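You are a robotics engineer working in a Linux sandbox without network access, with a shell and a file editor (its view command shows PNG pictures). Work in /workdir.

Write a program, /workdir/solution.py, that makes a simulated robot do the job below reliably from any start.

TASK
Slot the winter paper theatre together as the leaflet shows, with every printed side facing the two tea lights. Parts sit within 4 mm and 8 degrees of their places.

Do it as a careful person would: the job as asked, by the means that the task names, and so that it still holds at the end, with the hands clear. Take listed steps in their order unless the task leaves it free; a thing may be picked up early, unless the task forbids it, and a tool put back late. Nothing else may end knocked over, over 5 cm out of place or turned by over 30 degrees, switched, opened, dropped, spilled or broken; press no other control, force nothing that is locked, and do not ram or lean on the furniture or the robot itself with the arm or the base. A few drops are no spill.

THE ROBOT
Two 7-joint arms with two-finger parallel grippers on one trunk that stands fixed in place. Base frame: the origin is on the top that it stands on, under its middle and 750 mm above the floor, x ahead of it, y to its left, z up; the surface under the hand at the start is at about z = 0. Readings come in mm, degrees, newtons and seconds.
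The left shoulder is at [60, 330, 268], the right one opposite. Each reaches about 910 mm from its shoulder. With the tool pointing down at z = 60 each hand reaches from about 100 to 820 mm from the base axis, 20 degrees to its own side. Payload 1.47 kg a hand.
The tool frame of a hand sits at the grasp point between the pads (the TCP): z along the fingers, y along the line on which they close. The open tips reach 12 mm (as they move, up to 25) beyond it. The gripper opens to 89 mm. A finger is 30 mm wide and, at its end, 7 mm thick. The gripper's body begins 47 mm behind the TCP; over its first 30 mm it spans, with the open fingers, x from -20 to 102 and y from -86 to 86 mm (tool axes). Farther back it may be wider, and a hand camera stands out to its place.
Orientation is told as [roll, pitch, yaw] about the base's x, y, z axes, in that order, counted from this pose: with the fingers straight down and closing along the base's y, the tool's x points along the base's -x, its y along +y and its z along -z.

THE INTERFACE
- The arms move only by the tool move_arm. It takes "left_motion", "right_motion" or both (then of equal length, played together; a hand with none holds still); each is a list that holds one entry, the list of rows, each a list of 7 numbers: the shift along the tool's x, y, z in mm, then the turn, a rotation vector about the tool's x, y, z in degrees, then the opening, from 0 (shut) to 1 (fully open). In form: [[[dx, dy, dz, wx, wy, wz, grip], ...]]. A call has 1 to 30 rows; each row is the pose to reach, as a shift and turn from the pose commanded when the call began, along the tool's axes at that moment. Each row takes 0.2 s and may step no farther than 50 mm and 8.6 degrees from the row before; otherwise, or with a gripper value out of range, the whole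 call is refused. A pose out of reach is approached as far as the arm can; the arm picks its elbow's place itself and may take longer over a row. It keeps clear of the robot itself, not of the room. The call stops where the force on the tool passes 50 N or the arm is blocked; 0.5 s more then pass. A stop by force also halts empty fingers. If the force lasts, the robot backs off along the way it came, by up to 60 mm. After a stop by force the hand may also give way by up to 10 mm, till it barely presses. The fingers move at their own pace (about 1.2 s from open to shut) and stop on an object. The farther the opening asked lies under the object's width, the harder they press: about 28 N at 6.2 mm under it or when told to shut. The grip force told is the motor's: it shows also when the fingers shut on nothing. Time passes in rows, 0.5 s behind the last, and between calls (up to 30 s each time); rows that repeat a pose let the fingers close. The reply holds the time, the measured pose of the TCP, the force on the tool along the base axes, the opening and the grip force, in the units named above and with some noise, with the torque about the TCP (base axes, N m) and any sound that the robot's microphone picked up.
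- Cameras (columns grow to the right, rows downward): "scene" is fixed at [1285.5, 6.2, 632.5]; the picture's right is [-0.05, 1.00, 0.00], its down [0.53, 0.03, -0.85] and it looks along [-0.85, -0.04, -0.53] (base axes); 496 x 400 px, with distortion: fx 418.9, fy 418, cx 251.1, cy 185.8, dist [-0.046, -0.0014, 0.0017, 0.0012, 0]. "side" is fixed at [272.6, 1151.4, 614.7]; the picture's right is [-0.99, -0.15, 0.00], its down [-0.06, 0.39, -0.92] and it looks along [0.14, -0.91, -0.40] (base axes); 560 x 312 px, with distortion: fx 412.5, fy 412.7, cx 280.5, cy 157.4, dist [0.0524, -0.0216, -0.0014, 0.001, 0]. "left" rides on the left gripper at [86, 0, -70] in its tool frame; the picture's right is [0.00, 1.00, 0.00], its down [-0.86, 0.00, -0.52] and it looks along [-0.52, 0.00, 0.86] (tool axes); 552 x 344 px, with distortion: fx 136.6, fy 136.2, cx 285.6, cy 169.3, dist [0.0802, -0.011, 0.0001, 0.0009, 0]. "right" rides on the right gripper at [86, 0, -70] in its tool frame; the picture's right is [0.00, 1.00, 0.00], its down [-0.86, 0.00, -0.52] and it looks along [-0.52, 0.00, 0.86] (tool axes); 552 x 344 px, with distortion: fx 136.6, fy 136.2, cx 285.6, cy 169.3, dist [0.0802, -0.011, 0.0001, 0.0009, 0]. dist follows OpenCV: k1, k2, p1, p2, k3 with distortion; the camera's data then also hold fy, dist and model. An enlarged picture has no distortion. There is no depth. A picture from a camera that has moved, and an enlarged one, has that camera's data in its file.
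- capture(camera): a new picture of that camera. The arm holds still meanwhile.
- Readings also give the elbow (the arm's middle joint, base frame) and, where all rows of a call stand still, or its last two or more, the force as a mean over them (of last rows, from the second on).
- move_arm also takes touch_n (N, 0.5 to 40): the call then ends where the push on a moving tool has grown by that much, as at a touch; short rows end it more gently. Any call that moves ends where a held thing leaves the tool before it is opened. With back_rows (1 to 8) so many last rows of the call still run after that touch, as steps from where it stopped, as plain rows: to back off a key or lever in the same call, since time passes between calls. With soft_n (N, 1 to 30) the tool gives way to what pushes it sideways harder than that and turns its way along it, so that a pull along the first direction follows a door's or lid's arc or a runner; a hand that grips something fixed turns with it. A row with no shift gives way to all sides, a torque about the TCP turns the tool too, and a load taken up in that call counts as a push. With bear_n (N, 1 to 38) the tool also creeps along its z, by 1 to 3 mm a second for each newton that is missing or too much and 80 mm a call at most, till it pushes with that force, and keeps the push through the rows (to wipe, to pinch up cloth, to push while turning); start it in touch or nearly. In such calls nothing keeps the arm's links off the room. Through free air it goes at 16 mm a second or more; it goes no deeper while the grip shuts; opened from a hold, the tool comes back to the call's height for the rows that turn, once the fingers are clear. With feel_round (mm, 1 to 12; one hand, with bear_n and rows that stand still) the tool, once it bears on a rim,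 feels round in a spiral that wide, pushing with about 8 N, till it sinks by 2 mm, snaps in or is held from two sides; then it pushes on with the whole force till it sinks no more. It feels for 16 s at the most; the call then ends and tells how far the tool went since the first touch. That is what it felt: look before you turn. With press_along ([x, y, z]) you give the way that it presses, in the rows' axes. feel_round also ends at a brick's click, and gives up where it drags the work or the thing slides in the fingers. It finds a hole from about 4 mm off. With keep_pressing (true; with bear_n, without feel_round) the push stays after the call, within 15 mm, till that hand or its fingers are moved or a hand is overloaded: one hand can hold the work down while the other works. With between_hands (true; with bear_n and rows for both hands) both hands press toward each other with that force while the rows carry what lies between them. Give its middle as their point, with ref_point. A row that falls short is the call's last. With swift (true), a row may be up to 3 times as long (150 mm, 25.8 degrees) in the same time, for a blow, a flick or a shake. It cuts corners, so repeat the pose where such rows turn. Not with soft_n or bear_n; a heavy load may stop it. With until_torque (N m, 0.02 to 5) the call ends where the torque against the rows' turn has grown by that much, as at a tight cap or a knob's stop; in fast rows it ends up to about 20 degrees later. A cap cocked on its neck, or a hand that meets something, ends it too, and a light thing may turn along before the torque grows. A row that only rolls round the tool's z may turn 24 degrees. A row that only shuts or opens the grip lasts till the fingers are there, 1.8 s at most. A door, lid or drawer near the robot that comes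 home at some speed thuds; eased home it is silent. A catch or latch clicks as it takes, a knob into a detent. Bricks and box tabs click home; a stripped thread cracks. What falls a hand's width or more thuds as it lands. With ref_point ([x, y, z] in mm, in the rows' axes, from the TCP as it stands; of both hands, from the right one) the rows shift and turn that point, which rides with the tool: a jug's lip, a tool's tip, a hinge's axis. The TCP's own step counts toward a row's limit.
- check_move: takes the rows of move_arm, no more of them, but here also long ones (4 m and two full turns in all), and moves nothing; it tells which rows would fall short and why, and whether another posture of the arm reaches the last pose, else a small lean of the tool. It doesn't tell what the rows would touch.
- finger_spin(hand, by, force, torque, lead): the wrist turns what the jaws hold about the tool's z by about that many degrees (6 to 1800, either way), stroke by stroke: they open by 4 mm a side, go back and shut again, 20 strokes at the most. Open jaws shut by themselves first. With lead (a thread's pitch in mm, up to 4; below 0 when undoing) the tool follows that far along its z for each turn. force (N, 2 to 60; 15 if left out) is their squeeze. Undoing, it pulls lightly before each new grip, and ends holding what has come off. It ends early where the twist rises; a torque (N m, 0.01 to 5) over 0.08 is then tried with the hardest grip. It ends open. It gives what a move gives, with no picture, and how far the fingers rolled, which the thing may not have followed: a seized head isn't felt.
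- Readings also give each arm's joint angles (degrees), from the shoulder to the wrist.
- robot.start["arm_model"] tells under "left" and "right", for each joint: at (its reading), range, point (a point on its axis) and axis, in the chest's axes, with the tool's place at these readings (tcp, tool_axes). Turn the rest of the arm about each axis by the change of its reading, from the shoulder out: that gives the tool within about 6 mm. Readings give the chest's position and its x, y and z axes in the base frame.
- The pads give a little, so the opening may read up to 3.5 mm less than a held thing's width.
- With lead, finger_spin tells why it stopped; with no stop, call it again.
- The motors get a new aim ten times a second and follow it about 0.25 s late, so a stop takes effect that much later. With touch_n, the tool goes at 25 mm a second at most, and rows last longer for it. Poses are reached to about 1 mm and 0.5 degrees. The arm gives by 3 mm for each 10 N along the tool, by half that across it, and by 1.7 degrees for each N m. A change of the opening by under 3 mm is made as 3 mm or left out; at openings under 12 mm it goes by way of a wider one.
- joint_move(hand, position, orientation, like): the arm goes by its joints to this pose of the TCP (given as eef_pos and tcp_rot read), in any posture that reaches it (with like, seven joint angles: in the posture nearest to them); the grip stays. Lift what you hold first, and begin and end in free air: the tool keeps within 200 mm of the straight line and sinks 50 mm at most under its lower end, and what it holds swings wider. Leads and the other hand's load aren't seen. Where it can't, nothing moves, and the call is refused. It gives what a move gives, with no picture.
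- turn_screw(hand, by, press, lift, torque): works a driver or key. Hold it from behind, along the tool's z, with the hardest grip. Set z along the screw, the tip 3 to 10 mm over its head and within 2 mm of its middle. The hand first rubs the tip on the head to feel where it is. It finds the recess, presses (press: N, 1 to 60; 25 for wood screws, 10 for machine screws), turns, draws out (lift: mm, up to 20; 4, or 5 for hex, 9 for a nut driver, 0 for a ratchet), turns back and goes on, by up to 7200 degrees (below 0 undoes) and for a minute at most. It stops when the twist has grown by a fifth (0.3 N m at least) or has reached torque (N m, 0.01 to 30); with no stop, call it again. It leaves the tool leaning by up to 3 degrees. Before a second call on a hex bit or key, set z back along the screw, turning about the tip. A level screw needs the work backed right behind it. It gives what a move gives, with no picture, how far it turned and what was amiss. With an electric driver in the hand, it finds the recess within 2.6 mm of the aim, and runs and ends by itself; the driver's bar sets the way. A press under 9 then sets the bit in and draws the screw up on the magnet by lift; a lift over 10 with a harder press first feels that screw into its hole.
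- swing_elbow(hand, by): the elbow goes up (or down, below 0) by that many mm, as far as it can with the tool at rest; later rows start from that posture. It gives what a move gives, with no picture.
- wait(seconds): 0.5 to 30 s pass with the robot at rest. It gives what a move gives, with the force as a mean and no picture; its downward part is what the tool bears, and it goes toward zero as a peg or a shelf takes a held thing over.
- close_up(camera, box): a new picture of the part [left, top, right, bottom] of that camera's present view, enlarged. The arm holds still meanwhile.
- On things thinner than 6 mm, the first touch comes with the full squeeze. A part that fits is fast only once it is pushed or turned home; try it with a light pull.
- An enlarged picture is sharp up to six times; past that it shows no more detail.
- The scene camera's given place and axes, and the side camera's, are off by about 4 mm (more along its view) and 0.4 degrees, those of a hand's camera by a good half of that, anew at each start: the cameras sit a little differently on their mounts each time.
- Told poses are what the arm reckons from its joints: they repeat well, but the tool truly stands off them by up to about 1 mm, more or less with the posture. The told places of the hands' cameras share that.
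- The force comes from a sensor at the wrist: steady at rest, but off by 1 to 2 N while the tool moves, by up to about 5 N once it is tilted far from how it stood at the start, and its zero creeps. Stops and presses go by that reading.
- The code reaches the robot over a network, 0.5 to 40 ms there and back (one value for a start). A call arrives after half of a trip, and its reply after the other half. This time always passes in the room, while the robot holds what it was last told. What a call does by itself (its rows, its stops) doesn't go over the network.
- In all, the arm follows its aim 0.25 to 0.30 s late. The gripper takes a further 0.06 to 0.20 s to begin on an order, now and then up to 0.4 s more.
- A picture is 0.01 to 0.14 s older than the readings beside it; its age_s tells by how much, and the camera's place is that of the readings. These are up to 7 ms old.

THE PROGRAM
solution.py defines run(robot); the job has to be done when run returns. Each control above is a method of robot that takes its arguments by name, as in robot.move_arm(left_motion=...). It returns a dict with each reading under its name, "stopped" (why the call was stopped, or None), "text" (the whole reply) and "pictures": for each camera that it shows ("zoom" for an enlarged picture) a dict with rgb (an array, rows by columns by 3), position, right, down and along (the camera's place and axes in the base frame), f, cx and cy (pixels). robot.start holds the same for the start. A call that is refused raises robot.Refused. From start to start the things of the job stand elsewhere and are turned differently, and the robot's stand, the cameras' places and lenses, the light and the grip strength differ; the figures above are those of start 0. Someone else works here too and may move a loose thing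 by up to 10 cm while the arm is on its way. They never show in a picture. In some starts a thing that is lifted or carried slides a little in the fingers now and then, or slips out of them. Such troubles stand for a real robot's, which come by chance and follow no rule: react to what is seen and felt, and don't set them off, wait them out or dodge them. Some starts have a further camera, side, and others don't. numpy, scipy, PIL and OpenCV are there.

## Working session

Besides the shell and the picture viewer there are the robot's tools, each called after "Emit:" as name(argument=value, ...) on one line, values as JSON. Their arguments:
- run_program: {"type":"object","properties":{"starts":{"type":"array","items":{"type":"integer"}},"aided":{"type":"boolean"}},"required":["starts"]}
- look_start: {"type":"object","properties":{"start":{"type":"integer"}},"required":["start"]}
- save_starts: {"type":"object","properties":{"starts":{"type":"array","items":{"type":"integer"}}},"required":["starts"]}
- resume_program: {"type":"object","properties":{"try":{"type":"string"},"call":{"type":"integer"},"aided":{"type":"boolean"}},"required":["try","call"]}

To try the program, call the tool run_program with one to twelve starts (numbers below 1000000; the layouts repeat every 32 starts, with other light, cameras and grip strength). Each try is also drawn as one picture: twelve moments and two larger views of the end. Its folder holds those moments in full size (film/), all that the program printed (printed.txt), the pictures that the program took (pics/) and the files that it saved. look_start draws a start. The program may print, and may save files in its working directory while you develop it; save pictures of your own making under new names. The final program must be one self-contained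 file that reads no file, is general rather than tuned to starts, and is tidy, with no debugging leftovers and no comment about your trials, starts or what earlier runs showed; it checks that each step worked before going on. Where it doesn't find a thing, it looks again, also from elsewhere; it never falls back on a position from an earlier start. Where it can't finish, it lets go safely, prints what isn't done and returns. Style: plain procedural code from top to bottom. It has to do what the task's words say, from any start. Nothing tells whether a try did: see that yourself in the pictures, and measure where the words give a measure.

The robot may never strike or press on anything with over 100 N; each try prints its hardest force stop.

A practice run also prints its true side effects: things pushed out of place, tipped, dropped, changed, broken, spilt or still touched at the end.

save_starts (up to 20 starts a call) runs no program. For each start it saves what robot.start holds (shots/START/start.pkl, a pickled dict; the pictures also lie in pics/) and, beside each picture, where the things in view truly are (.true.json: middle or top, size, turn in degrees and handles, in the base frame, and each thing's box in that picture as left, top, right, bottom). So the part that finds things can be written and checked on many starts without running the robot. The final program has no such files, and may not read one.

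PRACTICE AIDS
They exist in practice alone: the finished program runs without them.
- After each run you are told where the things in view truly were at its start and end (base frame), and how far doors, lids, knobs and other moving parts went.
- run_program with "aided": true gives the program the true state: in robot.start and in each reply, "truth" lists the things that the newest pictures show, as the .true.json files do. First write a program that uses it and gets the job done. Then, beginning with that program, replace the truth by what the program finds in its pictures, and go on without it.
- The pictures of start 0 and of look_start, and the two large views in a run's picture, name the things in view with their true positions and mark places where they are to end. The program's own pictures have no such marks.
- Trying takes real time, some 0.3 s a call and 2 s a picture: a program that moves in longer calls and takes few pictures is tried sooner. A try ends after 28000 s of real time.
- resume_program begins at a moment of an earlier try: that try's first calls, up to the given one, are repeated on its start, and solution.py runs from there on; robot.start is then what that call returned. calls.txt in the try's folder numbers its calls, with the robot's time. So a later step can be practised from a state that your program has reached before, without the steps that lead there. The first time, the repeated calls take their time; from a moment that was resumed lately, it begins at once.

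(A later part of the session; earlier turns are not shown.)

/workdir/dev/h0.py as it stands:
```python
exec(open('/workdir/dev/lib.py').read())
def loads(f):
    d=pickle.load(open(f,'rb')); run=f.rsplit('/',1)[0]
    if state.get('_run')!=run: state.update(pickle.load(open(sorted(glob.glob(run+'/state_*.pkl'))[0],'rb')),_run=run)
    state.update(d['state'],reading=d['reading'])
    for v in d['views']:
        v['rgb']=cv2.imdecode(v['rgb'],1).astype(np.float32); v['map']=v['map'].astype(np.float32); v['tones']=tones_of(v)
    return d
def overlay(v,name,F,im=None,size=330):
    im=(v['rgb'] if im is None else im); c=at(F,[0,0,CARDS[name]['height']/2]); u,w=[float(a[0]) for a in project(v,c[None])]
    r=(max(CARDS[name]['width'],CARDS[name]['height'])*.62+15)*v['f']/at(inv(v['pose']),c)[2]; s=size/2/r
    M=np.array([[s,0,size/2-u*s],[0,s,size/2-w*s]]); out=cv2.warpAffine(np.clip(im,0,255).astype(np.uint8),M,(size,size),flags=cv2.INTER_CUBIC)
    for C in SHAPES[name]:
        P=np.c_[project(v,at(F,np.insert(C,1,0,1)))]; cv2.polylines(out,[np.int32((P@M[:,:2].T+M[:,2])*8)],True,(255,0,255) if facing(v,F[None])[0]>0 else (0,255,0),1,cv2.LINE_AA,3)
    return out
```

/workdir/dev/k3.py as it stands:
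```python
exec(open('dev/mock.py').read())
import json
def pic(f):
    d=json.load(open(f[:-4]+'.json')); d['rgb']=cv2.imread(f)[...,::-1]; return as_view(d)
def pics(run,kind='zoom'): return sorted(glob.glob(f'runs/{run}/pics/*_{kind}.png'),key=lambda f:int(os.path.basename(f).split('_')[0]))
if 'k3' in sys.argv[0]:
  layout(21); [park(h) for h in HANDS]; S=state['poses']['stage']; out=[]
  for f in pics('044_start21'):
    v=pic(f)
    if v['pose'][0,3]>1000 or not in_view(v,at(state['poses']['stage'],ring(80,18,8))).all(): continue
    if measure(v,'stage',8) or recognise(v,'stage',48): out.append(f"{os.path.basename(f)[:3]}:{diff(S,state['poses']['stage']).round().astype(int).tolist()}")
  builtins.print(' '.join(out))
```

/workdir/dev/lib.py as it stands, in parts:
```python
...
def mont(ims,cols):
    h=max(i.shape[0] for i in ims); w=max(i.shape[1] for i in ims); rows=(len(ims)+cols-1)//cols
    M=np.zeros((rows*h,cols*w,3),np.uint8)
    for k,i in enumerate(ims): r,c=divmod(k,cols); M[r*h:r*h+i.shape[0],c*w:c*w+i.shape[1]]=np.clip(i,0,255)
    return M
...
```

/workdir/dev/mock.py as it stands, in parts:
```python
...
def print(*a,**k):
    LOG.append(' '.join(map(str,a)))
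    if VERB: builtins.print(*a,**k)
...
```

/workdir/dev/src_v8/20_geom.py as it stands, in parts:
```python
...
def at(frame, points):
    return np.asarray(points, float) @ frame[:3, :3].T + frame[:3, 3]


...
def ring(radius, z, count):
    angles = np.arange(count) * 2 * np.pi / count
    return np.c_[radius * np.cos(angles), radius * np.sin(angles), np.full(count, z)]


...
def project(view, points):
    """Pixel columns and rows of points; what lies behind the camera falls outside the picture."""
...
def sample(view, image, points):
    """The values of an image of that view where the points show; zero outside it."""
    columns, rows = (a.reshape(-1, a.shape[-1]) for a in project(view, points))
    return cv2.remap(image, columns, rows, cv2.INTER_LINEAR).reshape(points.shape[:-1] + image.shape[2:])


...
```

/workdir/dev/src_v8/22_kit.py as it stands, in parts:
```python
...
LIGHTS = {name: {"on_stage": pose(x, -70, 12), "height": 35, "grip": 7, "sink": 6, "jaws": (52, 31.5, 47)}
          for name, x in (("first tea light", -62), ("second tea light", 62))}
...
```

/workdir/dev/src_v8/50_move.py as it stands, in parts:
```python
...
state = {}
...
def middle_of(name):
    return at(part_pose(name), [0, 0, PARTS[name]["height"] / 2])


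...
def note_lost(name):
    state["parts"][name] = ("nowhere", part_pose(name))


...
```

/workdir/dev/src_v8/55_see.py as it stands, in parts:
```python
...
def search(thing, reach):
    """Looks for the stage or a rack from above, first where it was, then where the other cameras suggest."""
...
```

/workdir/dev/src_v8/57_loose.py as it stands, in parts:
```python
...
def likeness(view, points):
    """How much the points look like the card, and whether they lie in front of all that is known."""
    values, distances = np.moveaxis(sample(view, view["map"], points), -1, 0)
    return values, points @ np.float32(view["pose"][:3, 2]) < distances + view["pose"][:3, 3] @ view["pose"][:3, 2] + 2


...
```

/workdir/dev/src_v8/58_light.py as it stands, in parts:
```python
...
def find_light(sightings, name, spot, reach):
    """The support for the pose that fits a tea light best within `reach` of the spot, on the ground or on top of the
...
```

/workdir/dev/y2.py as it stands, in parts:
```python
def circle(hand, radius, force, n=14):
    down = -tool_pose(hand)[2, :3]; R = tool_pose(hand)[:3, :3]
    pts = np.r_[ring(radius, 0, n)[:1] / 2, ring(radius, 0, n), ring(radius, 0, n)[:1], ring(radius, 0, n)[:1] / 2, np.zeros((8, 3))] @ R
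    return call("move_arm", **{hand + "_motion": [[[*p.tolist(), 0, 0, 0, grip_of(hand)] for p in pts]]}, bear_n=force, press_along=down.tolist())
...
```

View /workdir/v/r2.png

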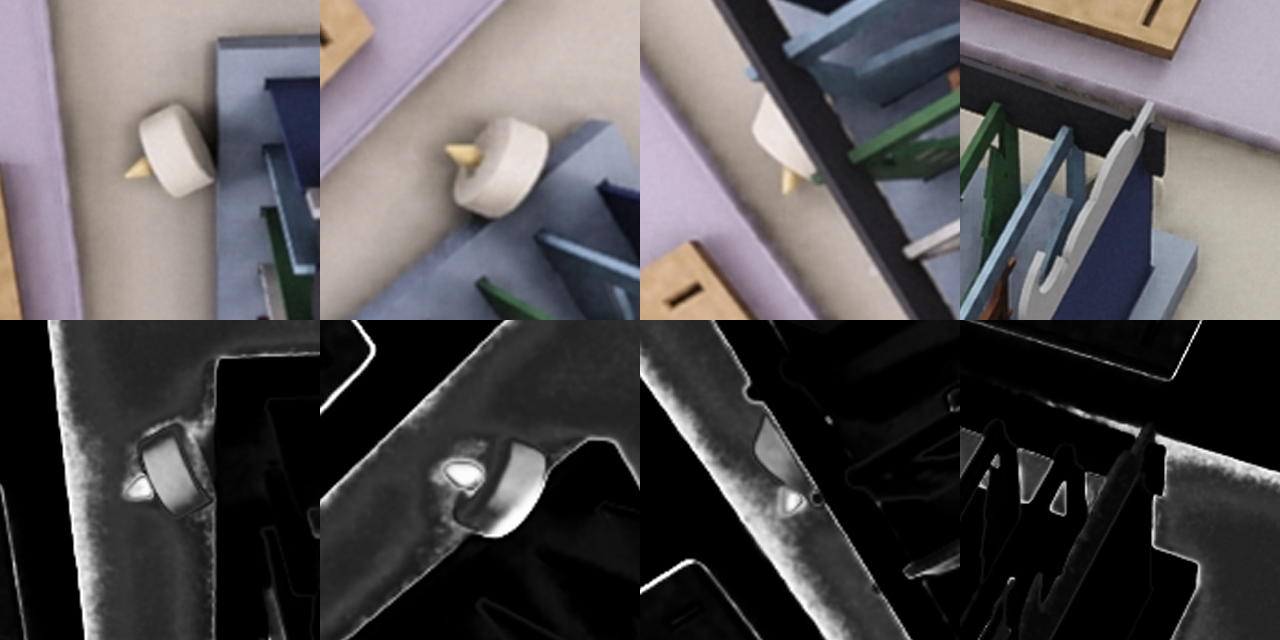

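```bash
cd /workdir && cat > dev/slips.py <<'EOF'
import glob,re,sys
for f in sorted(glob.glob('runs/0*/log.txt')):
    if f[5:8]<sys.argv[1]: continue
    L=open(f).read().splitlines()
    for i,l in enumerate(L):
        if 'Slipped' in l and not any('INJECT' in x for x in L[max(0,i-2):i]):
            n=l.split('the ')[-1][:-1]; prev=[x for x in L[:i] if re.search('gripped|deliver|near|meet|shut|lowered',x)][-1].split()
            nxt=[]
            for x in L[i+1:]:
                if '==' in x or 'Slipped' in x: break
                m=re.search(r'(found|fallen|  light) \D*\[(.*?)\]|(pick up|shove |hand over|UNFINISHED|stand up|merit)',x)
                if m: nxt.append(m.group(3) or 'z'+' '.join(m.group(2).replace('.',' ').split()[2:5]))
            print(f[5:-8],n,prev[1],'+',int(l.split()[0])-int(prev[0]),'|',', '.join(nxt[:7]))
EOF
python dev/slips.py 030; cat src/57_loose.py | sed -n '130,240p'
```

```text
030_start1 forest gripped + 2 | z5 -3 4, merit
030_start1 second comb gripped + 2 | z19 -1 -148, z18 -1 -145, z17 0 144, z18 0 -150, z18 -0 149, z18 -0 147, z17 -0 146
030_start5 star crest deliver + 1 | z15 -3 -3, pick up
030_start5 star crest shut + 2 | z14 -2 -2, pick up
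030_start6 star crest gripped + 2 | z11 -0 0, pick up
030_start9 hill gripped + 2 | z8 3 4, pick up
036_start12 snowman deliver + 1 | z5 -47 -83, pick up, z3 -37 -82, pick up, hand over
036_start13 fox deliver + 1 | z2 82 43, shove , z2 80 49, pick up, hand over
036_start13 moon crest deliver + 1 | z15 45 46, pick up, z15 1 -1, pick up
036_start16 fox deliver + 1 | z2 -70 -71, shove , z2 -68 -72, pick up, hand over
036_start18 hill deliver + 3 | z18 5 30, pick up
036_start18 curtain gripped + 2 | z5 -3 -3, merit
036_start19 snowman deliver + 1 | z7 63 77, pick up
036_start19 snowman meet + 1 | z18 91 44, pick up, hand over
036_start36 first comb gripped + 1 | z30 -130 -6, shove , z10 50 3, shove , z10 49 2, shove , z45 -8 179
036_start36 second comb gripped + 2 | z46 -8 179, pick up
036_start37 snowman gripped + 2 | z7 0 -1, pick up, merit
036_start7 star crest gripped + 2 | z12 -60 -79, shove , z12 -59 -80, shove , z12 -55 -86, shove , z12 -54 -86
041_start35 curtain gripped + 2 | z14 -73 -62, pick up, hand over
041_start35 star crest gripped + 2 | z17 -2 -3, pick up
041_start39 deer deliver + 1 | z13 0 -0, pick up
041_start47 second tea light deliver + 1 | z3, merit, z16 0 0, stand up, merit, z3, merit
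042_start64 fox gripped + 2 | z4 -4 1, merit
042_start69 snowman deliver + 1 | z20 11 96, pick up, hand over
042_start69 first tea light [ + 3 | z3, z3, z3, z3, merit, z17 0 0
042_start70 curtain deliver + 1 | z16 59 83, pick up, hand over, hand over
042_start70 moon crest gripped + 1 | z12 -3 -3, pick up, merit
042_start70 moon crest deliver + 4 | z11 96 28, pick up, hand over
042_start70 star crest gripped + 2 | z4 -1 0, merit
042_start75 curtain gripped + 2 | z15 -73 -63, pick up, hand over
042_start75 first tea light deliver + 2 | z3, merit
042_start80 first tea light [ + 1 | z3, merit
049_start128 first tea light deliver + 2 | z3, merit
049_start129 cottage gripped + 2 | z2 2 -0, z3 30 65, z2 4 0, UNFINISHED
049_start129 snowman deliver + 1 | z8 75 60, pick up, z8 75 59, pick up, z8 75 60, pick up, hand over
049_start131 sleigh gripped + 2 | z15 73 65, pick up, hand over, merit
049_start137 curtain gripped + 2 | z6 -3 3, merit
049_start137 curtain gripped + 2 | z14 -68 -72, pick up, hand over
049_start137 second tea light deliver + 1 | z-1 0 0, stand up, UNFINISHED
049_start141 second tea light deliver + 2 | z3, merit
049_start145 cottage gripped + 2 | z6 -3 -4, merit
049_start145 night sky gripped + 2 | z7 4 3, merit
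049_start155 cottage deliver + 1 | z0 0 1, pick up
049_start159 first comb deliver + 3 | z65 -109 6, pick up, hand over
049_start159 first tea light gripped + 2 | z3, z3, z3, z3, z3, z3, z3
050_start170 first tea light gripped + 4 | z3, z3, z3, z3, z3, z3, z3
050_start191 hill gripped + 2 | z15 12 10, UNFINISHED
050_start191 first comb deliver + 7 | z46 -122 127, pick up, merit, merit, merit, merit, merit
    turns, shifts = np.float32(frames[:, :3, :3]), np.float32(frames[:, None, :3, 3])
    points, alongs, inside = edges
    total = 0
    for view in sightings:
        rays = points - (np.float32(view["pose"][:3, 3]) - shifts) @ turns
        outward = np.cross(rays, alongs) * np.sign(rays[..., 1:2]) / norm(rays, axis=2, keepdims=True)
        lengths = norm(outward, axis=2, keepdims=True)
        outside = points + outward * (width / lengths)
        outside[..., 1] += 1.5 * np.sign(outward[..., 1])
        inner, open_to_view = likeness(view, inside @ turns.swapaxes(1, 2) + shifts)
        outer, _ = likeness(view, outside @ turns.swapaxes(1, 2) + shifts)
        total += (lengths[..., 0] * open_to_view * (inner * (1.3 - outer) - 0.3 - 0.3 * outer)).mean(1)
    return total / len(sightings)


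def print_match(sightings, name, frames):
    """For each pose of the card, how well its print shows where it should; below 0 where it is missing."""
    if name not in PRINTS:
        return np.zeros(len(frames))
    spots, sign, step = PRINTS[name]
    points = np.array([at(frame, np.insert(np.r_[spots, spots + step, spots - step], 1, -1.5, 1)) for frame in frames])
    total = 0
    for view in sightings:
        spot, *beside = np.split(sign * sample(view, view["tones"], points)[..., 2], 3, 1)
        shows = np.clip((spot - np.maximum(*beside)) / 0.12, 0, 1)
        open_to_view = likeness(view, points)[1][:, :len(spots)]
        total += np.maximum(facing(view, frames), 0) * (open_to_view * (shows - 0.4)).mean(1)
    return total / len(sightings)


def climb(sightings, name, frames, sizes, keep, free=np.eye(6)):
    """Lets each pose of the card creep toward a better match, in steps of these sizes; the best `keep` of them with
    their scores. The matrix `free` keeps of each step what may change."""
    random, radius = np.random.default_rng(0), CARDS[name]["width"] / 3 + CARDS[name]["height"] / 3
    spot = at(frames[0], [0, 0, CARDS[name]["height"] / 2])
    for size in sizes:
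        width = 0.6 + 0.6 * size
        edges = card_edges(name, width, 60 if size > 1.5 else 150)
        count = 3000 // len(frames) + 5
        steps = random.normal(size=(len(frames) * count, 6))
        steps = size * random.uniform(0.2, 1, (len(steps), 1)) * steps @ free
        steps[::count] = 0
        moves = np.tile(np.eye(4), (len(steps), 1, 1))
        moves[:, :3, :3] = Rotation.from_rotvec(steps[:, 3:] / radius).as_matrix()
        pivots = random.choice(edges[2], len(steps))
        moves[:, :3, 3] = steps[:, :3] * 0.6 + pivots - (moves[:, :3, :3] @ pivots[..., None])[..., 0]
        tried = frames.repeat(count, 0) @ moves
        scores = match(blurred(sightings, spot, 0.3 * size), tried, edges, width).reshape(len(frames), count)
        frames, scores = tried.reshape(-1, count, 4, 4)[range(len(frames)), scores.argmax(1)], scores.max(1)
    order = np.argsort(-scores)[:keep]
    return frames[order], scores[order]


def flipped(name, frames):
    """These poses of the card, and the same turned over in each of three ways."""
    middle = pose(z=CARDS[name]["height"] / 2)
    return np.concatenate([frames @ middle @ turn @ inv(middle)
                           for turn in (np.eye(4), pose(yaw=180), pose(pitch=180), pose(roll=180))])


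def first_guesses(sightings, name, spot, reach):
    """Poses of the card, mostly lying or standing, that pass through places which look like it in all views."""
    random, count = np.random.default_rng(0), 9000
    places = grid(span(reach, 5), span(reach, 5), np.arange(2, 150, 5)).reshape(-1, 30, 3) + [*spot[:2], 0]
    seen, total = 0, 0
    for sharp, wide in zip(blurred(sightings, spot, 2.5), blurred(sightings, spot, 30)):
        values, open_to_view = likeness(sharp, np.float32(places))
        seen += open_to_view
        total += open_to_view * np.log(np.maximum(values - 0.7 * likeness(wide, np.float32(places))[0], 0.02) / 0.1)
    weights = (np.exp(total) * (seen >= 2)).ravel() ** 0.5
    anchors = random.choice(places.reshape(-1, 3), count, p=weights / weights.sum())
    angles = random.uniform(-180, 180, (count, 3))
    angles[::3, 1] = random.choice([-90, 90], count // 3) + random.normal(0, 8, count // 3)
    angles[1::3, 1] = random.choice([-90, 90], count // 3) + random.normal(0, 30, count // 3)
    angles[2::6, 0] = 0
    frames = np.tile(np.eye(4), (count, 1, 1))
    frames[:, :3, :3] = Rotation.from_euler("yxz", angles, degrees=True).as_matrix()
    anchored = random.choice(card_edges(name, 8, 60)[2], count)
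    frames[:, :3, 3] = anchors - (frames[:, :3, :3] @ anchored[..., None])[..., 0]
    scores = match(blurred(sightings, spot, 3), frames, card_edges(name, 9, 40), 9)
    return frames[np.argsort(-scores)[:400]]


def support_for(sightings, name, frame):
    """How well the sightings bear out the card at that pose: near 0 or below where they do not."""
    return match(sightings, frame[None], card_edges(name, 2.5, 150), 2.5)[0]


def find_card(sightings, name, spot, reach, likely):
    """The pose that fits the card best: within `reach` of the spot, or near one of the likely poses."""
    frames, _ = climb(sightings, name, first_guesses(sightings, name, spot, reach), (12, 9, 9), 100)
    frames, _ = climb(sightings, name, frames, (9, 6, 6, 4), 16)
    frames, _ = climb(sightings, name, flipped(name, frames), (6, 4, 4, 2.5, 2.5), 8)
    best = refit(sightings, name, np.r_[flipped(name, frames), likely], 2.5)
    return refit(sightings, name, flipped(name, best[None]), 1)


def refit(sightings, name, frames, size, free=np.eye(6)):
    """The pose that fits the card best within some `size` mm of one of the frames; in doubt, it faces as before."""
    frames, _ = climb(sightings, name, np.array(frames), np.geomspace(size, 1, 6), 10, free)
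    frames, scores = climb(sightings, name, frames, (1, 0.7, 0.5, 0.3), 10, free)
    as_before = frames[:, :3, 1] @ part_pose(name)[:3, 1]
    return frames[(scores + 0.3 * print_match(sightings, name, frames) + 0.012 * as_before).argmax()]


def surroundings(name):
    """Points round the card, for a picture that shows all of it."""
    half, height = CARDS[name]["width"] / 2 + 30, CARDS[name]["height"]
    return at(part_pose(name), grid([-half, half], [-30, 30], [-30, height + 30]))
```

```bash
cd /workdir && cat > dev/r3.py <<'EOF'
"""fallen-light finder on all saved sightings. r3.py [part]"""
import os; os.environ['OMP_NUM_THREADS']=os.environ['OPENBLAS_NUM_THREADS']='1'
exec(open('/workdir/dev/h0.py').read())
FILES=[f for f in sorted(glob.glob('/workdir/runs/0*/s*fallen*.pkl'))]
def true_light(d):
    others=[middle_of(n) for n in LIGHTS if n!=d['name']]
    L=[t for t in d['truth'] or [] if 'light' in t['name'] and norm(others[0]-t['centre'])>15]
    return L[0] if L else None
if 'r3' in sys.argv[0]:
  for f in FILES:
    d=loads(f); t=true_light(d); F=d['frame']
    print(f[14:-14],len(d['views']),state['parts'][d['name']][0],at(F,[0,0,17.5]).round(),round(np.degrees(np.arccos(F[2,2]))),'true',t and (t['centre'],t['tilt'],t['yaw']))
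EOF
python dev/r3.py; cat dev/k5.py; grep -h -E "INJECT|fallen|stand up|  light .* 0\.[5-9]" runs/050_start1{77,87,69,70,61}/log.txt | head -50 | cut -c1-140
```

```text
040_start3/s0072_fallen_first 4 nowhere [513. 144.  12.] 114 true ([476.0, 383.0, 23.0], 92, -105.0)
040_start3/s0090_fallen_first 4 nowhere [319. 126.  27.] 62 true ([476.0, 383.0, 23.0], 92, -105.0)
040_start3/s0108_fallen_first 4 nowhere [474. 385.  24.] 89 true ([476.0, 383.0, 23.0], 92, -105.0)
040_start3/s0171_fallen_first 4 nowhere [489. 207.  33.] 95 true ([490.0, 208.0, 31.0], 92, 112.0)
040_start3/s0282_fallen_second 4 nowhere [638. 164.  10.] 94 true ([644.0, 153.0, 18.0], 92, 112.0)
040_start3/s0294_fallen_second 4 nowhere [635. 157.  11.] 127 true ([644.0, 153.0, 18.0], 92, 112.0)
040_start3/s0308_fallen_second 4 nowhere [630. 163.  13.] 116 true ([644.0, 153.0, 18.0], 92, 112.0)
041_start35/s0735_fallen_second 4 nowhere [453. -75.  33.] 0 true ([452.0, -74.0, 30.0], 0, -102.0)
041_start42/s0681_fallen_second 4 nowhere [444.  87.  36.] 0 true ([443.0, 86.0, 30.0], 0, -159.0)
041_start42/s0799_fallen_second 4 nowhere [446.  89.  33.] 0 true ([445.0, 90.0, 30.0], 0, -151.0)
041_start47/s0656_fallen_first 4 nowhere [496. -85.  36.] 108 true ([359.0, -71.0, 30.0], 0, 127.0)
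041_start47/s0672_fallen_first 4 nowhere [360. -74.  35.] 0 true ([359.0, -71.0, 30.0], 0, 127.0)
041_start47/s0785_fallen_first 4 nowhere [362. -72.  34.] 0 true ([362.0, -71.0, 30.0], 0, 87.0)
041_start47/s0855_fallen_second 4 nowhere [ 459. -150.   33.] 0 true ([458.0, -150.0, 30.0], 0, -4.0)
041_start47/s0941_fallen_second 4 nowhere [ 458. -151.   33.] 0 true ([459.0, -151.0, 30.0], 0, 17.0)
041_start47/s0991_fallen_second 4 nowhere [ 460. -152.   34.] 0 true ([459.0, -151.0, 30.0], 0, 17.0)
041_start47/s1084_fallen_second 4 nowhere [ 459. -151.   34.] 0 true ([459.0, -151.0, 30.0], 0, 38.0)
042_start69/s0684_fallen_first 4 nowhere [ 535. -136.   34.] 0 true ([536.0, -138.0, 30.0], 0, -66.0)
049_start137/s0669_fallen_second 4 nowhere [ 580. -104.   16.] 0 true ([579.0, -103.0, 18.0], 0, -30.0)
049_start159/s0708_fallen_first 4 nowhere [647.  -8.  17.] 131 true ([647.0, -8.0, 18.0], 135, 87.0)
050_start161/s0554_fallen_first 4 first tea light [610. -53. 132.] 126 true ([452.0, 196.0, 26.0], 135, 114.0)
050_start161/s0570_fallen_first 4 first tea light [608. -54. 132.] 126 true ([452.0, 196.0, 26.0], 135, 114.0)
050_start161/s0586_fallen_first 4 first tea light [465. 192.  29.] 130 true ([452.0, 196.0, 26.0], 135, 114.0)
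050_start161/s0664_fallen_first 4 nowhere [612. -55. 131.] 135 true ([501.0, 233.0, 26.0], 134, 22.0)
050_start161/s0676_fallen_first 4 nowhere [612. -54. 130.] 145 true ([501.0, 233.0, 26.0], 134, 22.0)
050_start161/s0692_fallen_first 4 nowhere [501. 233.  26.] 132 true ([501.0, 233.0, 26.0], 134, 22.0)
050_start161/s0806_fallen_second 4 nowhere [625.   8. 118.] 131 true ([624.0, 10.0, 118.0], 62, 31.0)
050_start163/s0692_fallen_second 4 nowhere [679. 216.  22.] 95 true ([680.0, 217.0, 23.0], 92, -178.0)
050_start170/s0605_fallen_first 4 nowhere [558. 404.  31.] 89 true ([560.0, 405.0, 31.0], 92, 123.0)
050_start170/s0744_fallen_second 4 nowhere [582. 283.  20.] 67 true ([583.0, 282.0, 18.0], 92, -155.0)
050_start170/s0756_fallen_second 4 nowhere [504. 195. 133.] 72 true ([583.0, 282.0, 18.0], 92, -155.0)
050_start170/s0768_fallen_second 4 nowhere [497. 219. 129.] 114 true ([583.0, 282.0, 18.0], 92, -155.0)
050_start170/s0829_fallen_second 4 nowhere [493. 145. 129.] 102 true ([583.0, 282.0, 18.0], 92, -155.0)
050_start170/s0841_fallen_second 4 nowhere [506. 159. 136.] 65 true ([583.0, 282.0, 18.0], 92, -155.0)
050_start170/s0857_fallen_second 4 nowhere [501. 199. 130.] 115 true ([583.0, 282.0, 18.0], 92, -155.0)
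050_start170/s0924_fallen_second 4 nowhere [495. 151. 133.] 113 true ([583.0, 282.0, 18.0], 92, -155.0)
050_start170/s0942_fallen_second 4 nowhere [519. 154. 128.] 124 true ([583.0, 282.0, 18.0], 92, -155.0)
050_start170/s0958_fallen_second 4 nowhere [500. 184. 129.] 72 true ([583.0, 282.0, 18.0], 92, -155.0)
050_start170/s1025_fallen_second 4 nowhere [498. 204. 127.] 93 true ([583.0, 282.0, 18.0], 92, -155.0)
050_start170/s1041_fallen_second 4 nowhere [504. 153. 137.] 68 true ([583.0, 282.0, 18.0], 92, -155.0)
050_start170/s1057_fallen_second 4 nowhere [501. 203. 128.] 112 true ([583.0, 282.0, 18.0], 92, -155.0)
050_start170/s1124_fallen_second 4 nowhere [497. 209. 129.] 135 true ([583.0, 282.0, 18.0], 92, -155.0)
050_start170/s1136_fallen_second 4 nowhere [506. 155. 137.] 69 true ([583.0, 282.0, 18.0], 92, -155.0)
050_start170/s1152_fallen_second 4 nowhere [501. 194. 125.] 97 true ([583.0, 282.0, 18.0], 92, -155.0)
050_start170/s1219_fallen_second 4 nowhere [501. 204. 125.] 122 true ([583.0, 282.0, 18.0], 92, -155.0)
050_start170/s1237_fallen_second 4 nowhere [501. 152. 138.] 66 true ([583.0, 282.0, 18.0], 92, -155.0)
050_start170/s1253_fallen_second 4 nowhere [501. 192. 128.] 79 true ([583.0, 282.0, 18.0], 92, -155.0)
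050_start177/s0652_fallen_second 4 nowhere [ 568. -178.  125.] 93 true ([569.0, -179.0, 118.0], 62, 103.0)
050_start181/s0609_fallen_first 4 nowhere [496.  -8.  24.] 91 true ([497.0, -8.0, 23.0], 92, 9.0)
050_start181/s0668_fallen_first 4 nowhere [481.  55.  32.] 0 true ([481.0, 55.0, 31.0], 0, -122.0)
050_start187/s0616_fallen_first 4 nowhere [414. 141.  17.] 87 true ([415.0, 141.0, 18.0], 92, -83.0)
050_start187/s0753_fallen_second 4 nowhere [558. 171.  25.] 89 true ([559.0, 172.0, 23.0], 93, -89.0)
exec(open('dev/k3.py').read())
layout(27); [park(h) for h in HANDS]; state['poses']['stage']=pose(522,-16,0,-93.4)
for n in list(PARTS)[:15]: state['parts'][n]=('stage',PARTS[n]['on_stage'])
n='second tea light'; state['parts'][n]=('nowhere',np.eye(4)); fs=pics('044_start27')[-12:]; ims=[]
for k,reach in enumerate((130,200,320)):
    S=[real_sighting(pic(f),n) for f in fs[4*k:4*k+4]]; t=time.time()
    sc,F=find_light(S,n,np.array([500,20,200.]),reach); builtins.print(round(sc,2),at(F,[0,0,9]).round(),F[:3,2].round(2),round(time.time()-t))
    for v in S:
        im=np.clip(v['rgb'],0,255).astype(np.uint8).copy(); dots(im,v,at(F,np.r_[ring(18.5,0,24),ring(18.5,18,24),[[0,0,35],[0,0,27]]]),(255,0,0),1)
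        u,w=[int(a[0]) for a in project(v,at(F,[[0,0,9]]))]; ims.append(cv2.resize(cv2.getRectSubPix(im,(130,130),(u,w)),(260,260),interpolation=cv2.INTER_CUBIC))
    if k==0: F0=F
wr('l.png',mont(ims,4))
set_loose(n,F0); stand_up(n); builtins.print([l for l in LOG if 'stand' in l],state['parts'][n][0])
  80    light first tea light [611.  40.   3.] 0.65
  83    light second tea light [658. 124.   3.] 0.58
 528 INJECT first tea light [ 474. -153.  153.]
 537    light first tea light [417. -98.   3.] 0.76
 590 INJECT second tea light [ 558. -187.  155.]
 633    light second tea light [ 583. -316.    3.] 0.51
 652    fallen second tea light [ 554. -188.  126.  -26.   90.   25.] 93 1.1
 652    stand up second tea light 9.0 75.0 0.0 90.0 figure rack
 684    light second tea light [521. 131.   3.] 0.7
  82    light first tea light [536. 396.   3.] 0.67
  85    light second tea light [617. 260.   3.] 0.55
 551 INJECT first tea light [505. 140. 107.]
 616    fallen first tea light [397. 140.  16.  -2.  87.   2.] 87 1.03
 616    stand up first tea light 11.0 52.5 0.0 45.0 figure rack
 691 INJECT second tea light [614. 188. 134.]
 753    fallen second tea light [ 575.  171.   24.  126.    0. -128.] 89 1.39
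 753    stand up second tea light 10.0 60.0 0.0 79.0 panel rack
  80    light first tea light [658. 207.   3.] 0.69
  86    light second tea light [339.  66.   3.] 0.76
 506 INJECT first tea light [651. 107. 150.]
 515    light first tea light [610.  55.   3.] 0.73
 567 INJECT second tea light [436. -22.  96.]
 573    light second tea light [343.  20.   3.] 0.78
  71    light first tea light [637. 525.   3.] 0.65
  74    light second tea light [620. 425.   3.] 0.56
 605    fallen first tea light [ 574.  413.   31.  109.   30. -110.] 89 1.29
 605    stand up first tea light 9.0 75.0 0.0 66.0 panel rack
 637    light first tea light [ 478. -181.    3.] 0.75
 687 INJECT second tea light [550. 274. 138.]
 744    fallen second tea light [589. 269.  13. -66.  42. 101.] 67 0.6
 756    fallen second tea light [ 520.  198.  127.  100.   10. -138.] 72 0.65
 768    fallen second tea light [510. 229. 136. 129.  44. -83.] 114 0.64
 768    stand up second tea light 2.0 -60.0 -6.0 22.0 figure rack
 829    fallen second tea light [ 509.  152.  133.  126.   28. -102.] 102 0.6
 841    fallen second tea light [522. 158. 128. -95.   4. 148.] 65 0.61
 857    fallen second tea light [517. 203. 138. 144.  19. -92.] 115 0.59
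 857    stand up second tea light 11.0 45.0 0.0 79.0 figure rack
 924    fallen second tea light [ 511.  146.  140. -142.   20.   93.] 113 0.62
 942    fallen second tea light [505. 161. 137. 146. -33.  77.] 124 0.63
 958    fallen second tea light [ 516.  186.  123.  102.    7. -141.] 72 0.57
 958    stand up second tea light 7.0 -90.0 0.0 23.0 figure rack
1025    fallen second tea light [ 512.  215.  128.  109.   37. -103.] 93 0.59
1041    fallen second tea light [ 520.  156.  131.   95.    8. -143.] 68 0.6
1057    fallen second tea light [517. 205. 134. 147.   7. -98.] 112 0.57
1057    stand up second tea light 10.0 67.5 0.0 84.0 figure rack
1124    fallen second tea light [508. 214. 142. 156.  30. -65.] 135 0.58
1136    fallen second tea light [523. 153. 131. -99.   5. 144.] 69 0.6
1152    fallen second tea light [ 518.  191.  127. -129.   12.  115.] 97 0.57
1152    stand up second tea light 11.0 52.5 0.0 86.0 figure rack
1219    fallen second tea light [515. 206. 134. 153.  13. -85.] 122 0.6
```

```bash
cd /workdir && cat > dev/r4.py <<'EOF'
exec(open('/workdir/dev/r3.py').read().replace("'r3' in","'zz' in"))
if len(sys.argv)>2: exec(open(sys.argv[2]).read())
skip=('s0941','s0991','s1084','s0799','s0785','s0672','s0570','s0676','s1124','s1136','s1152','s1219','s1237','s1253','s1025','s1041','s1057','s0090')
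k=int(sys.argv[1])
for f in [f for f in FILES if not any(s in f for s in skip)][k::2]:
    d=loads(f); t=true_light(d); S=d['views']; n=d['name']; c0=np.array(t['centre'],float)
    if state['parts'][n][0]==n: note_lost(n)
    out=[]
    for spot,reach in ((c0,40),(state['poses']['stage'][:3,3] if norm(c0[:2]-state['poses']['stage'][:2,3])>100 else c0+[-20,150,0],90)):
        s,F=find_light(S,n,spot,reach); c=at(F,[0,0,17.5]); out.append(f"{s:5.2f} err {norm(c-c0):3.0f} tilt {np.degrees(np.arccos(F[2,2])):3.0f}")
    print(f[14:-26].ljust(24),' | '.join(out),'true',t['tilt'],flush=True)
EOF
cat > /tmp/v1.py <<'EOF'
def light_match(sightings, rows, width):
    middles = np.float32(rows[:, None, :3])
    flames = np.float32(Rotation.from_euler("yz", rows[:, :2:-1], degrees=True).apply([0, 0, 1])[:, None])
    total, seen = 0, 0
    for view in sightings:
        camera = np.float32(view["pose"])
        outward = np.cross(middles - camera[:3, 3], np.float32(ring(1, 0, 18)) @ camera[:3, :3].T)
        outward /= norm(outward, axis=2, keepdims=True)
        along = (outward * flames).sum(2, keepdims=True)
        across = (outward - along * flames) / np.sqrt(np.maximum(1 - along ** 2, 0.06))
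        rim = 9 * np.clip(4 * along, -1, 1) * flames + 18.5 * across
        sides = [middles + rim + side * width * outward for side in (-1, 1)]
        (inner, open_to_view), (outer, _), (core, _) = (likeness(view, each) for each in (*sides, middles + rim / 2))
        body = (inner + core) / 2 * (1.3 - outer) - 0.3 - 0.3 * outer
        step = np.abs(np.subtract(*(sample(view, view["tones"], each)[..., 2] for each in sides)))
        flame, beside = (sample(view, view["tones"], middles + 16 * flames + each)[..., 1]
                         for each in (0, 9 * outward[:, ::3]))
        alike = np.minimum(np.minimum(inner, core) / 0.12, 1)
        total += (open_to_view * (body + alike * np.minimum(step / 0.15, 0.8) - 0.4)).mean(1)
        total += np.clip((np.median(beside, 1) - flame[:, 0]) / 0.38, 0, 0.4) * np.minimum(2 * likeness(view, middles + 16 * flames)[0][:, 0], 1)
        seen += open_to_view.mean(1)
    return 2 * total / (len(sightings) + seen)
EOF
(python dev/r4.py 0 > /tmp/a0.txt; python dev/r4.py 0 /tmp/v1.py > /tmp/b0.txt) & python dev/r4.py 1 > /tmp/a1.txt; python dev/r4.py 1 /tmp/v1.py > /tmp/b1.txt; wait; paste <(sort /tmp/a0.txt /tmp/a1.txt) <(sort /tmp/b0.txt /tmp/b1.txt | cut -c25-)
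```

```text
040_start3/s0072_         0.60 err   3 tilt  93 |  0.60 err 422 tilt 143 true 92	  0.75 err   5 tilt  94 |  0.33 err 466 tilt 142 true 92
040_start3/s0108_         1.01 err   3 tilt  89 |  0.60 err 380 tilt  93 true 92	  1.01 err   3 tilt  88 |  0.28 err 466 tilt  77 true 92
040_start3/s0171_         1.36 err   3 tilt  94 |  0.46 err 231 tilt 143 true 92	  1.28 err   3 tilt  93 |  0.28 err 287 tilt  76 true 92
040_start3/s0282_f        0.87 err   2 tilt  91 |  0.49 err 193 tilt 124 true 92	  0.87 err   2 tilt  90 |  0.20 err 284 tilt  66 true 92
040_start3/s0294_f        0.78 err   4 tilt 103 |  0.65 err 215 tilt 136 true 92	  0.77 err   4 tilt 103 |  0.27 err 330 tilt 142 true 92
040_start3/s0308_f        0.67 err   3 tilt  91 |  0.58 err 236 tilt   0 true 92	  0.67 err   3 tilt  91 |  0.24 err 209 tilt  96 true 92
041_start35/s0735_f       1.19 err   3 tilt   0 |  0.66 err 142 tilt 139 true 0	  1.22 err   3 tilt   0 |  0.52 err 193 tilt  64 true 0
041_start42/s0681_f       1.05 err   6 tilt   0 |  0.62 err 136 tilt  77 true 0	  1.15 err   3 tilt   0 |  0.63 err 185 tilt   0 true 0
041_start47/s0656_        1.05 err   5 tilt   0 |  0.44 err 141 tilt   0 true 0	  1.29 err   2 tilt   0 |  0.32 err 145 tilt 102 true 0
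041_start47/s0855_f       1.46 err   4 tilt   0 |  0.53 err 111 tilt 116 true 0	  1.50 err   1 tilt   0 |  0.41 err 185 tilt 123 true 0
042_start69/s0684_        1.43 err   4 tilt   0 |  0.23 err 191 tilt   0 true 0	  1.48 err   3 tilt   0 |  0.09 err 251 tilt  97 true 0
049_start137/s0669_f      0.89 err   2 tilt   0 |  0.59 err   3 tilt  68 true 0	  0.99 err   2 tilt   0 |  0.96 err   3 tilt   0 true 0
049_start159/s0708_       1.31 err   1 tilt 131 |  0.62 err 172 tilt 149 true 135	  1.31 err   1 tilt 131 |  0.61 err 174 tilt  80 true 135
050_start161/s0554_       0.26 err  15 tilt  92 |  0.67 err 314 tilt 128 true 135	  0.41 err  13 tilt 131 |  0.24 err 145 tilt  96 true 135
050_start161/s0586_       0.76 err  15 tilt 131 |  0.56 err 274 tilt  92 true 135	  0.83 err   5 tilt 111 |  0.24 err 134 tilt 147 true 135
050_start161/s0664_       0.12 err  62 tilt  99 |  0.68 err 326 tilt 139 true 134	  0.20 err  47 tilt 117 |  0.33 err 193 tilt  64 true 134
050_start161/s0692_       0.71 err   0 tilt 132 |  0.61 err 328 tilt 109 true 134	  0.86 err   1 tilt 133 |  0.23 err 337 tilt  98 true 134
050_start161/s0806_f      1.19 err   2 tilt 148 |  0.40 err 111 tilt 143 true 62	  1.17 err   6 tilt  95 |  0.50 err 128 tilt 123 true 62
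050_start163/s0692_f      1.27 err   2 tilt  94 |  0.63 err 272 tilt 120 true 92	  1.27 err   2 tilt  96 |  0.43 err 339 tilt 124 true 92
050_start170/s0605_       1.29 err   1 tilt  94 |  0.47 err 211 tilt 111 true 92	  1.17 err   1 tilt  94 |  0.34 err 334 tilt 134 true 92
050_start170/s0744_f      0.60 err   2 tilt  68 |  0.54 err 205 tilt 137 true 92	  0.73 err   2 tilt  71 |  0.29 err 236 tilt  72 true 92
050_start170/s0756_f      0.55 err   8 tilt 118 |  0.66 err 164 tilt  71 true 92	  0.63 err   4 tilt  68 |  0.40 err 123 tilt 131 true 92
050_start170/s0768_f      0.47 err   2 tilt  88 |  0.63 err 155 tilt 116 true 92	  0.56 err   3 tilt  86 |  0.29 err 133 tilt  84 true 92
050_start170/s0829_f      0.62 err  16 tilt  69 |  0.63 err 196 tilt 108 true 92	  0.57 err   3 tilt 107 |  0.22 err  15 tilt   0 true 92
050_start170/s0841_f      0.46 err   7 tilt   0 |  0.60 err 187 tilt  65 true 92	  0.56 err   1 tilt  91 |  0.40 err  22 tilt 112 true 92
050_start170/s0857_f      0.44 err   2 tilt  86 |  0.63 err 156 tilt 111 true 92	  0.50 err   2 tilt  98 |  0.14 err  18 tilt   0 true 92
050_start170/s0924_f      0.58 err  17 tilt  71 |  0.62 err 195 tilt 113 true 92	  0.68 err   3 tilt  85 |  0.31 err  33 tilt 145 true 92
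050_start170/s0942_f      0.48 err  24 tilt 147 |  0.61 err 189 tilt  72 true 92	  0.60 err   4 tilt  95 |  0.32 err  32 tilt 105 true 92
050_start170/s0958_f      0.41 err  14 tilt  94 |  0.55 err 159 tilt 117 true 92	  0.48 err   1 tilt  90 |  0.23 err 111 tilt  91 true 92
050_start177/s0652_f      1.11 err   6 tilt  93 |  0.43 err 102 tilt   0 true 62	  1.43 err  15 tilt 123 |  0.33 err 143 tilt 125 true 62
050_start181/s0609_       1.33 err   1 tilt  93 |  0.58 err 193 tilt 138 true 92	  1.34 err   1 tilt  93 |  0.23 err 312 tilt  86 true 92
050_start181/s0668_       1.58 err   1 tilt   0 |  0.29 err 214 tilt  89 true 0	  1.53 err   1 tilt   0 |  0.07 err 204 tilt 135 true 0
050_start187/s0616_       1.03 err   2 tilt  88 |  0.62 err 192 tilt 126 true 92	  1.03 err   3 tilt  90 |  0.27 err 308 tilt 110 true 92
050_start187/s0753_f      1.39 err   3 tilt  88 |  0.62 err 203 tilt 129 true 93	  1.37 err   3 tilt  89 |  0.30 err 284 tilt 131 true 93
```

```bash
cd /workdir && cat > dev/r5.py <<'EOF'
exec(open('/workdir/dev/r3.py').read().replace("'r3' in","'zz' in")); exec(open('/tmp/v1.py').read()); ims=[]
for f in [f for f in FILES if any(s in f for s in ('35/s0735','42/s0681','159/s0708','161/s0806'))]:
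    d=loads(f); t=true_light(d); S=d['views']; n=d['name']; c0=np.array(t['centre'],float)
    s,F=find_light(S,n,state['poses']['stage'][:3,3] if norm(c0[:2]-state['poses']['stage'][:2,3])>100 else c0+[-20,150,0],90)
    if '0806' in f: s,F=find_light(S,n,c0,40)
    c=at(F,[0,0,9]); print(s,c,at(inv(state['poses']['stage']),c))
    for v in S:
        im=np.clip(v['rgb'],0,255).astype(np.uint8).copy(); u,w=[float(a[0]) for a in project(v,c[None])]; r=60*v['f']/at(inv(v['pose']),c)[2]; k=130/r
        M=np.array([[k,0,130-u*k],[0,k,130-w*k]]); o=cv2.warpAffine(im,M,(260,260),flags=cv2.INTER_CUBIC)
        for p in np.c_[project(v,at(F,np.r_[ring(18.5,0,16),ring(18.5,18,16),[[0,0,35],[0,0,27]]]))]@M[:,:2].T+M[:,2]: cv2.circle(o,tuple(int(x) for x in p),1,(255,0,0),-1)
        ims.append(o)
wr('r2.png',mont(ims,4))
EOF
python dev/r5.py
```

```text
0.515577156002782 [333.5   73.19  20.54] [ -72.53 -209.08   20.93]
0.6283178183497214 [325.52 228.12   8.3 ] [ -75.75 -198.38    8.58]
0.6051025236806562 [ 565.58 -120.27  131.59] [ 46.33 -18.14 131.42]
1.1678085738214954 [627.35  17.39 123.97] [ 39.57  40.86 123.45]
```

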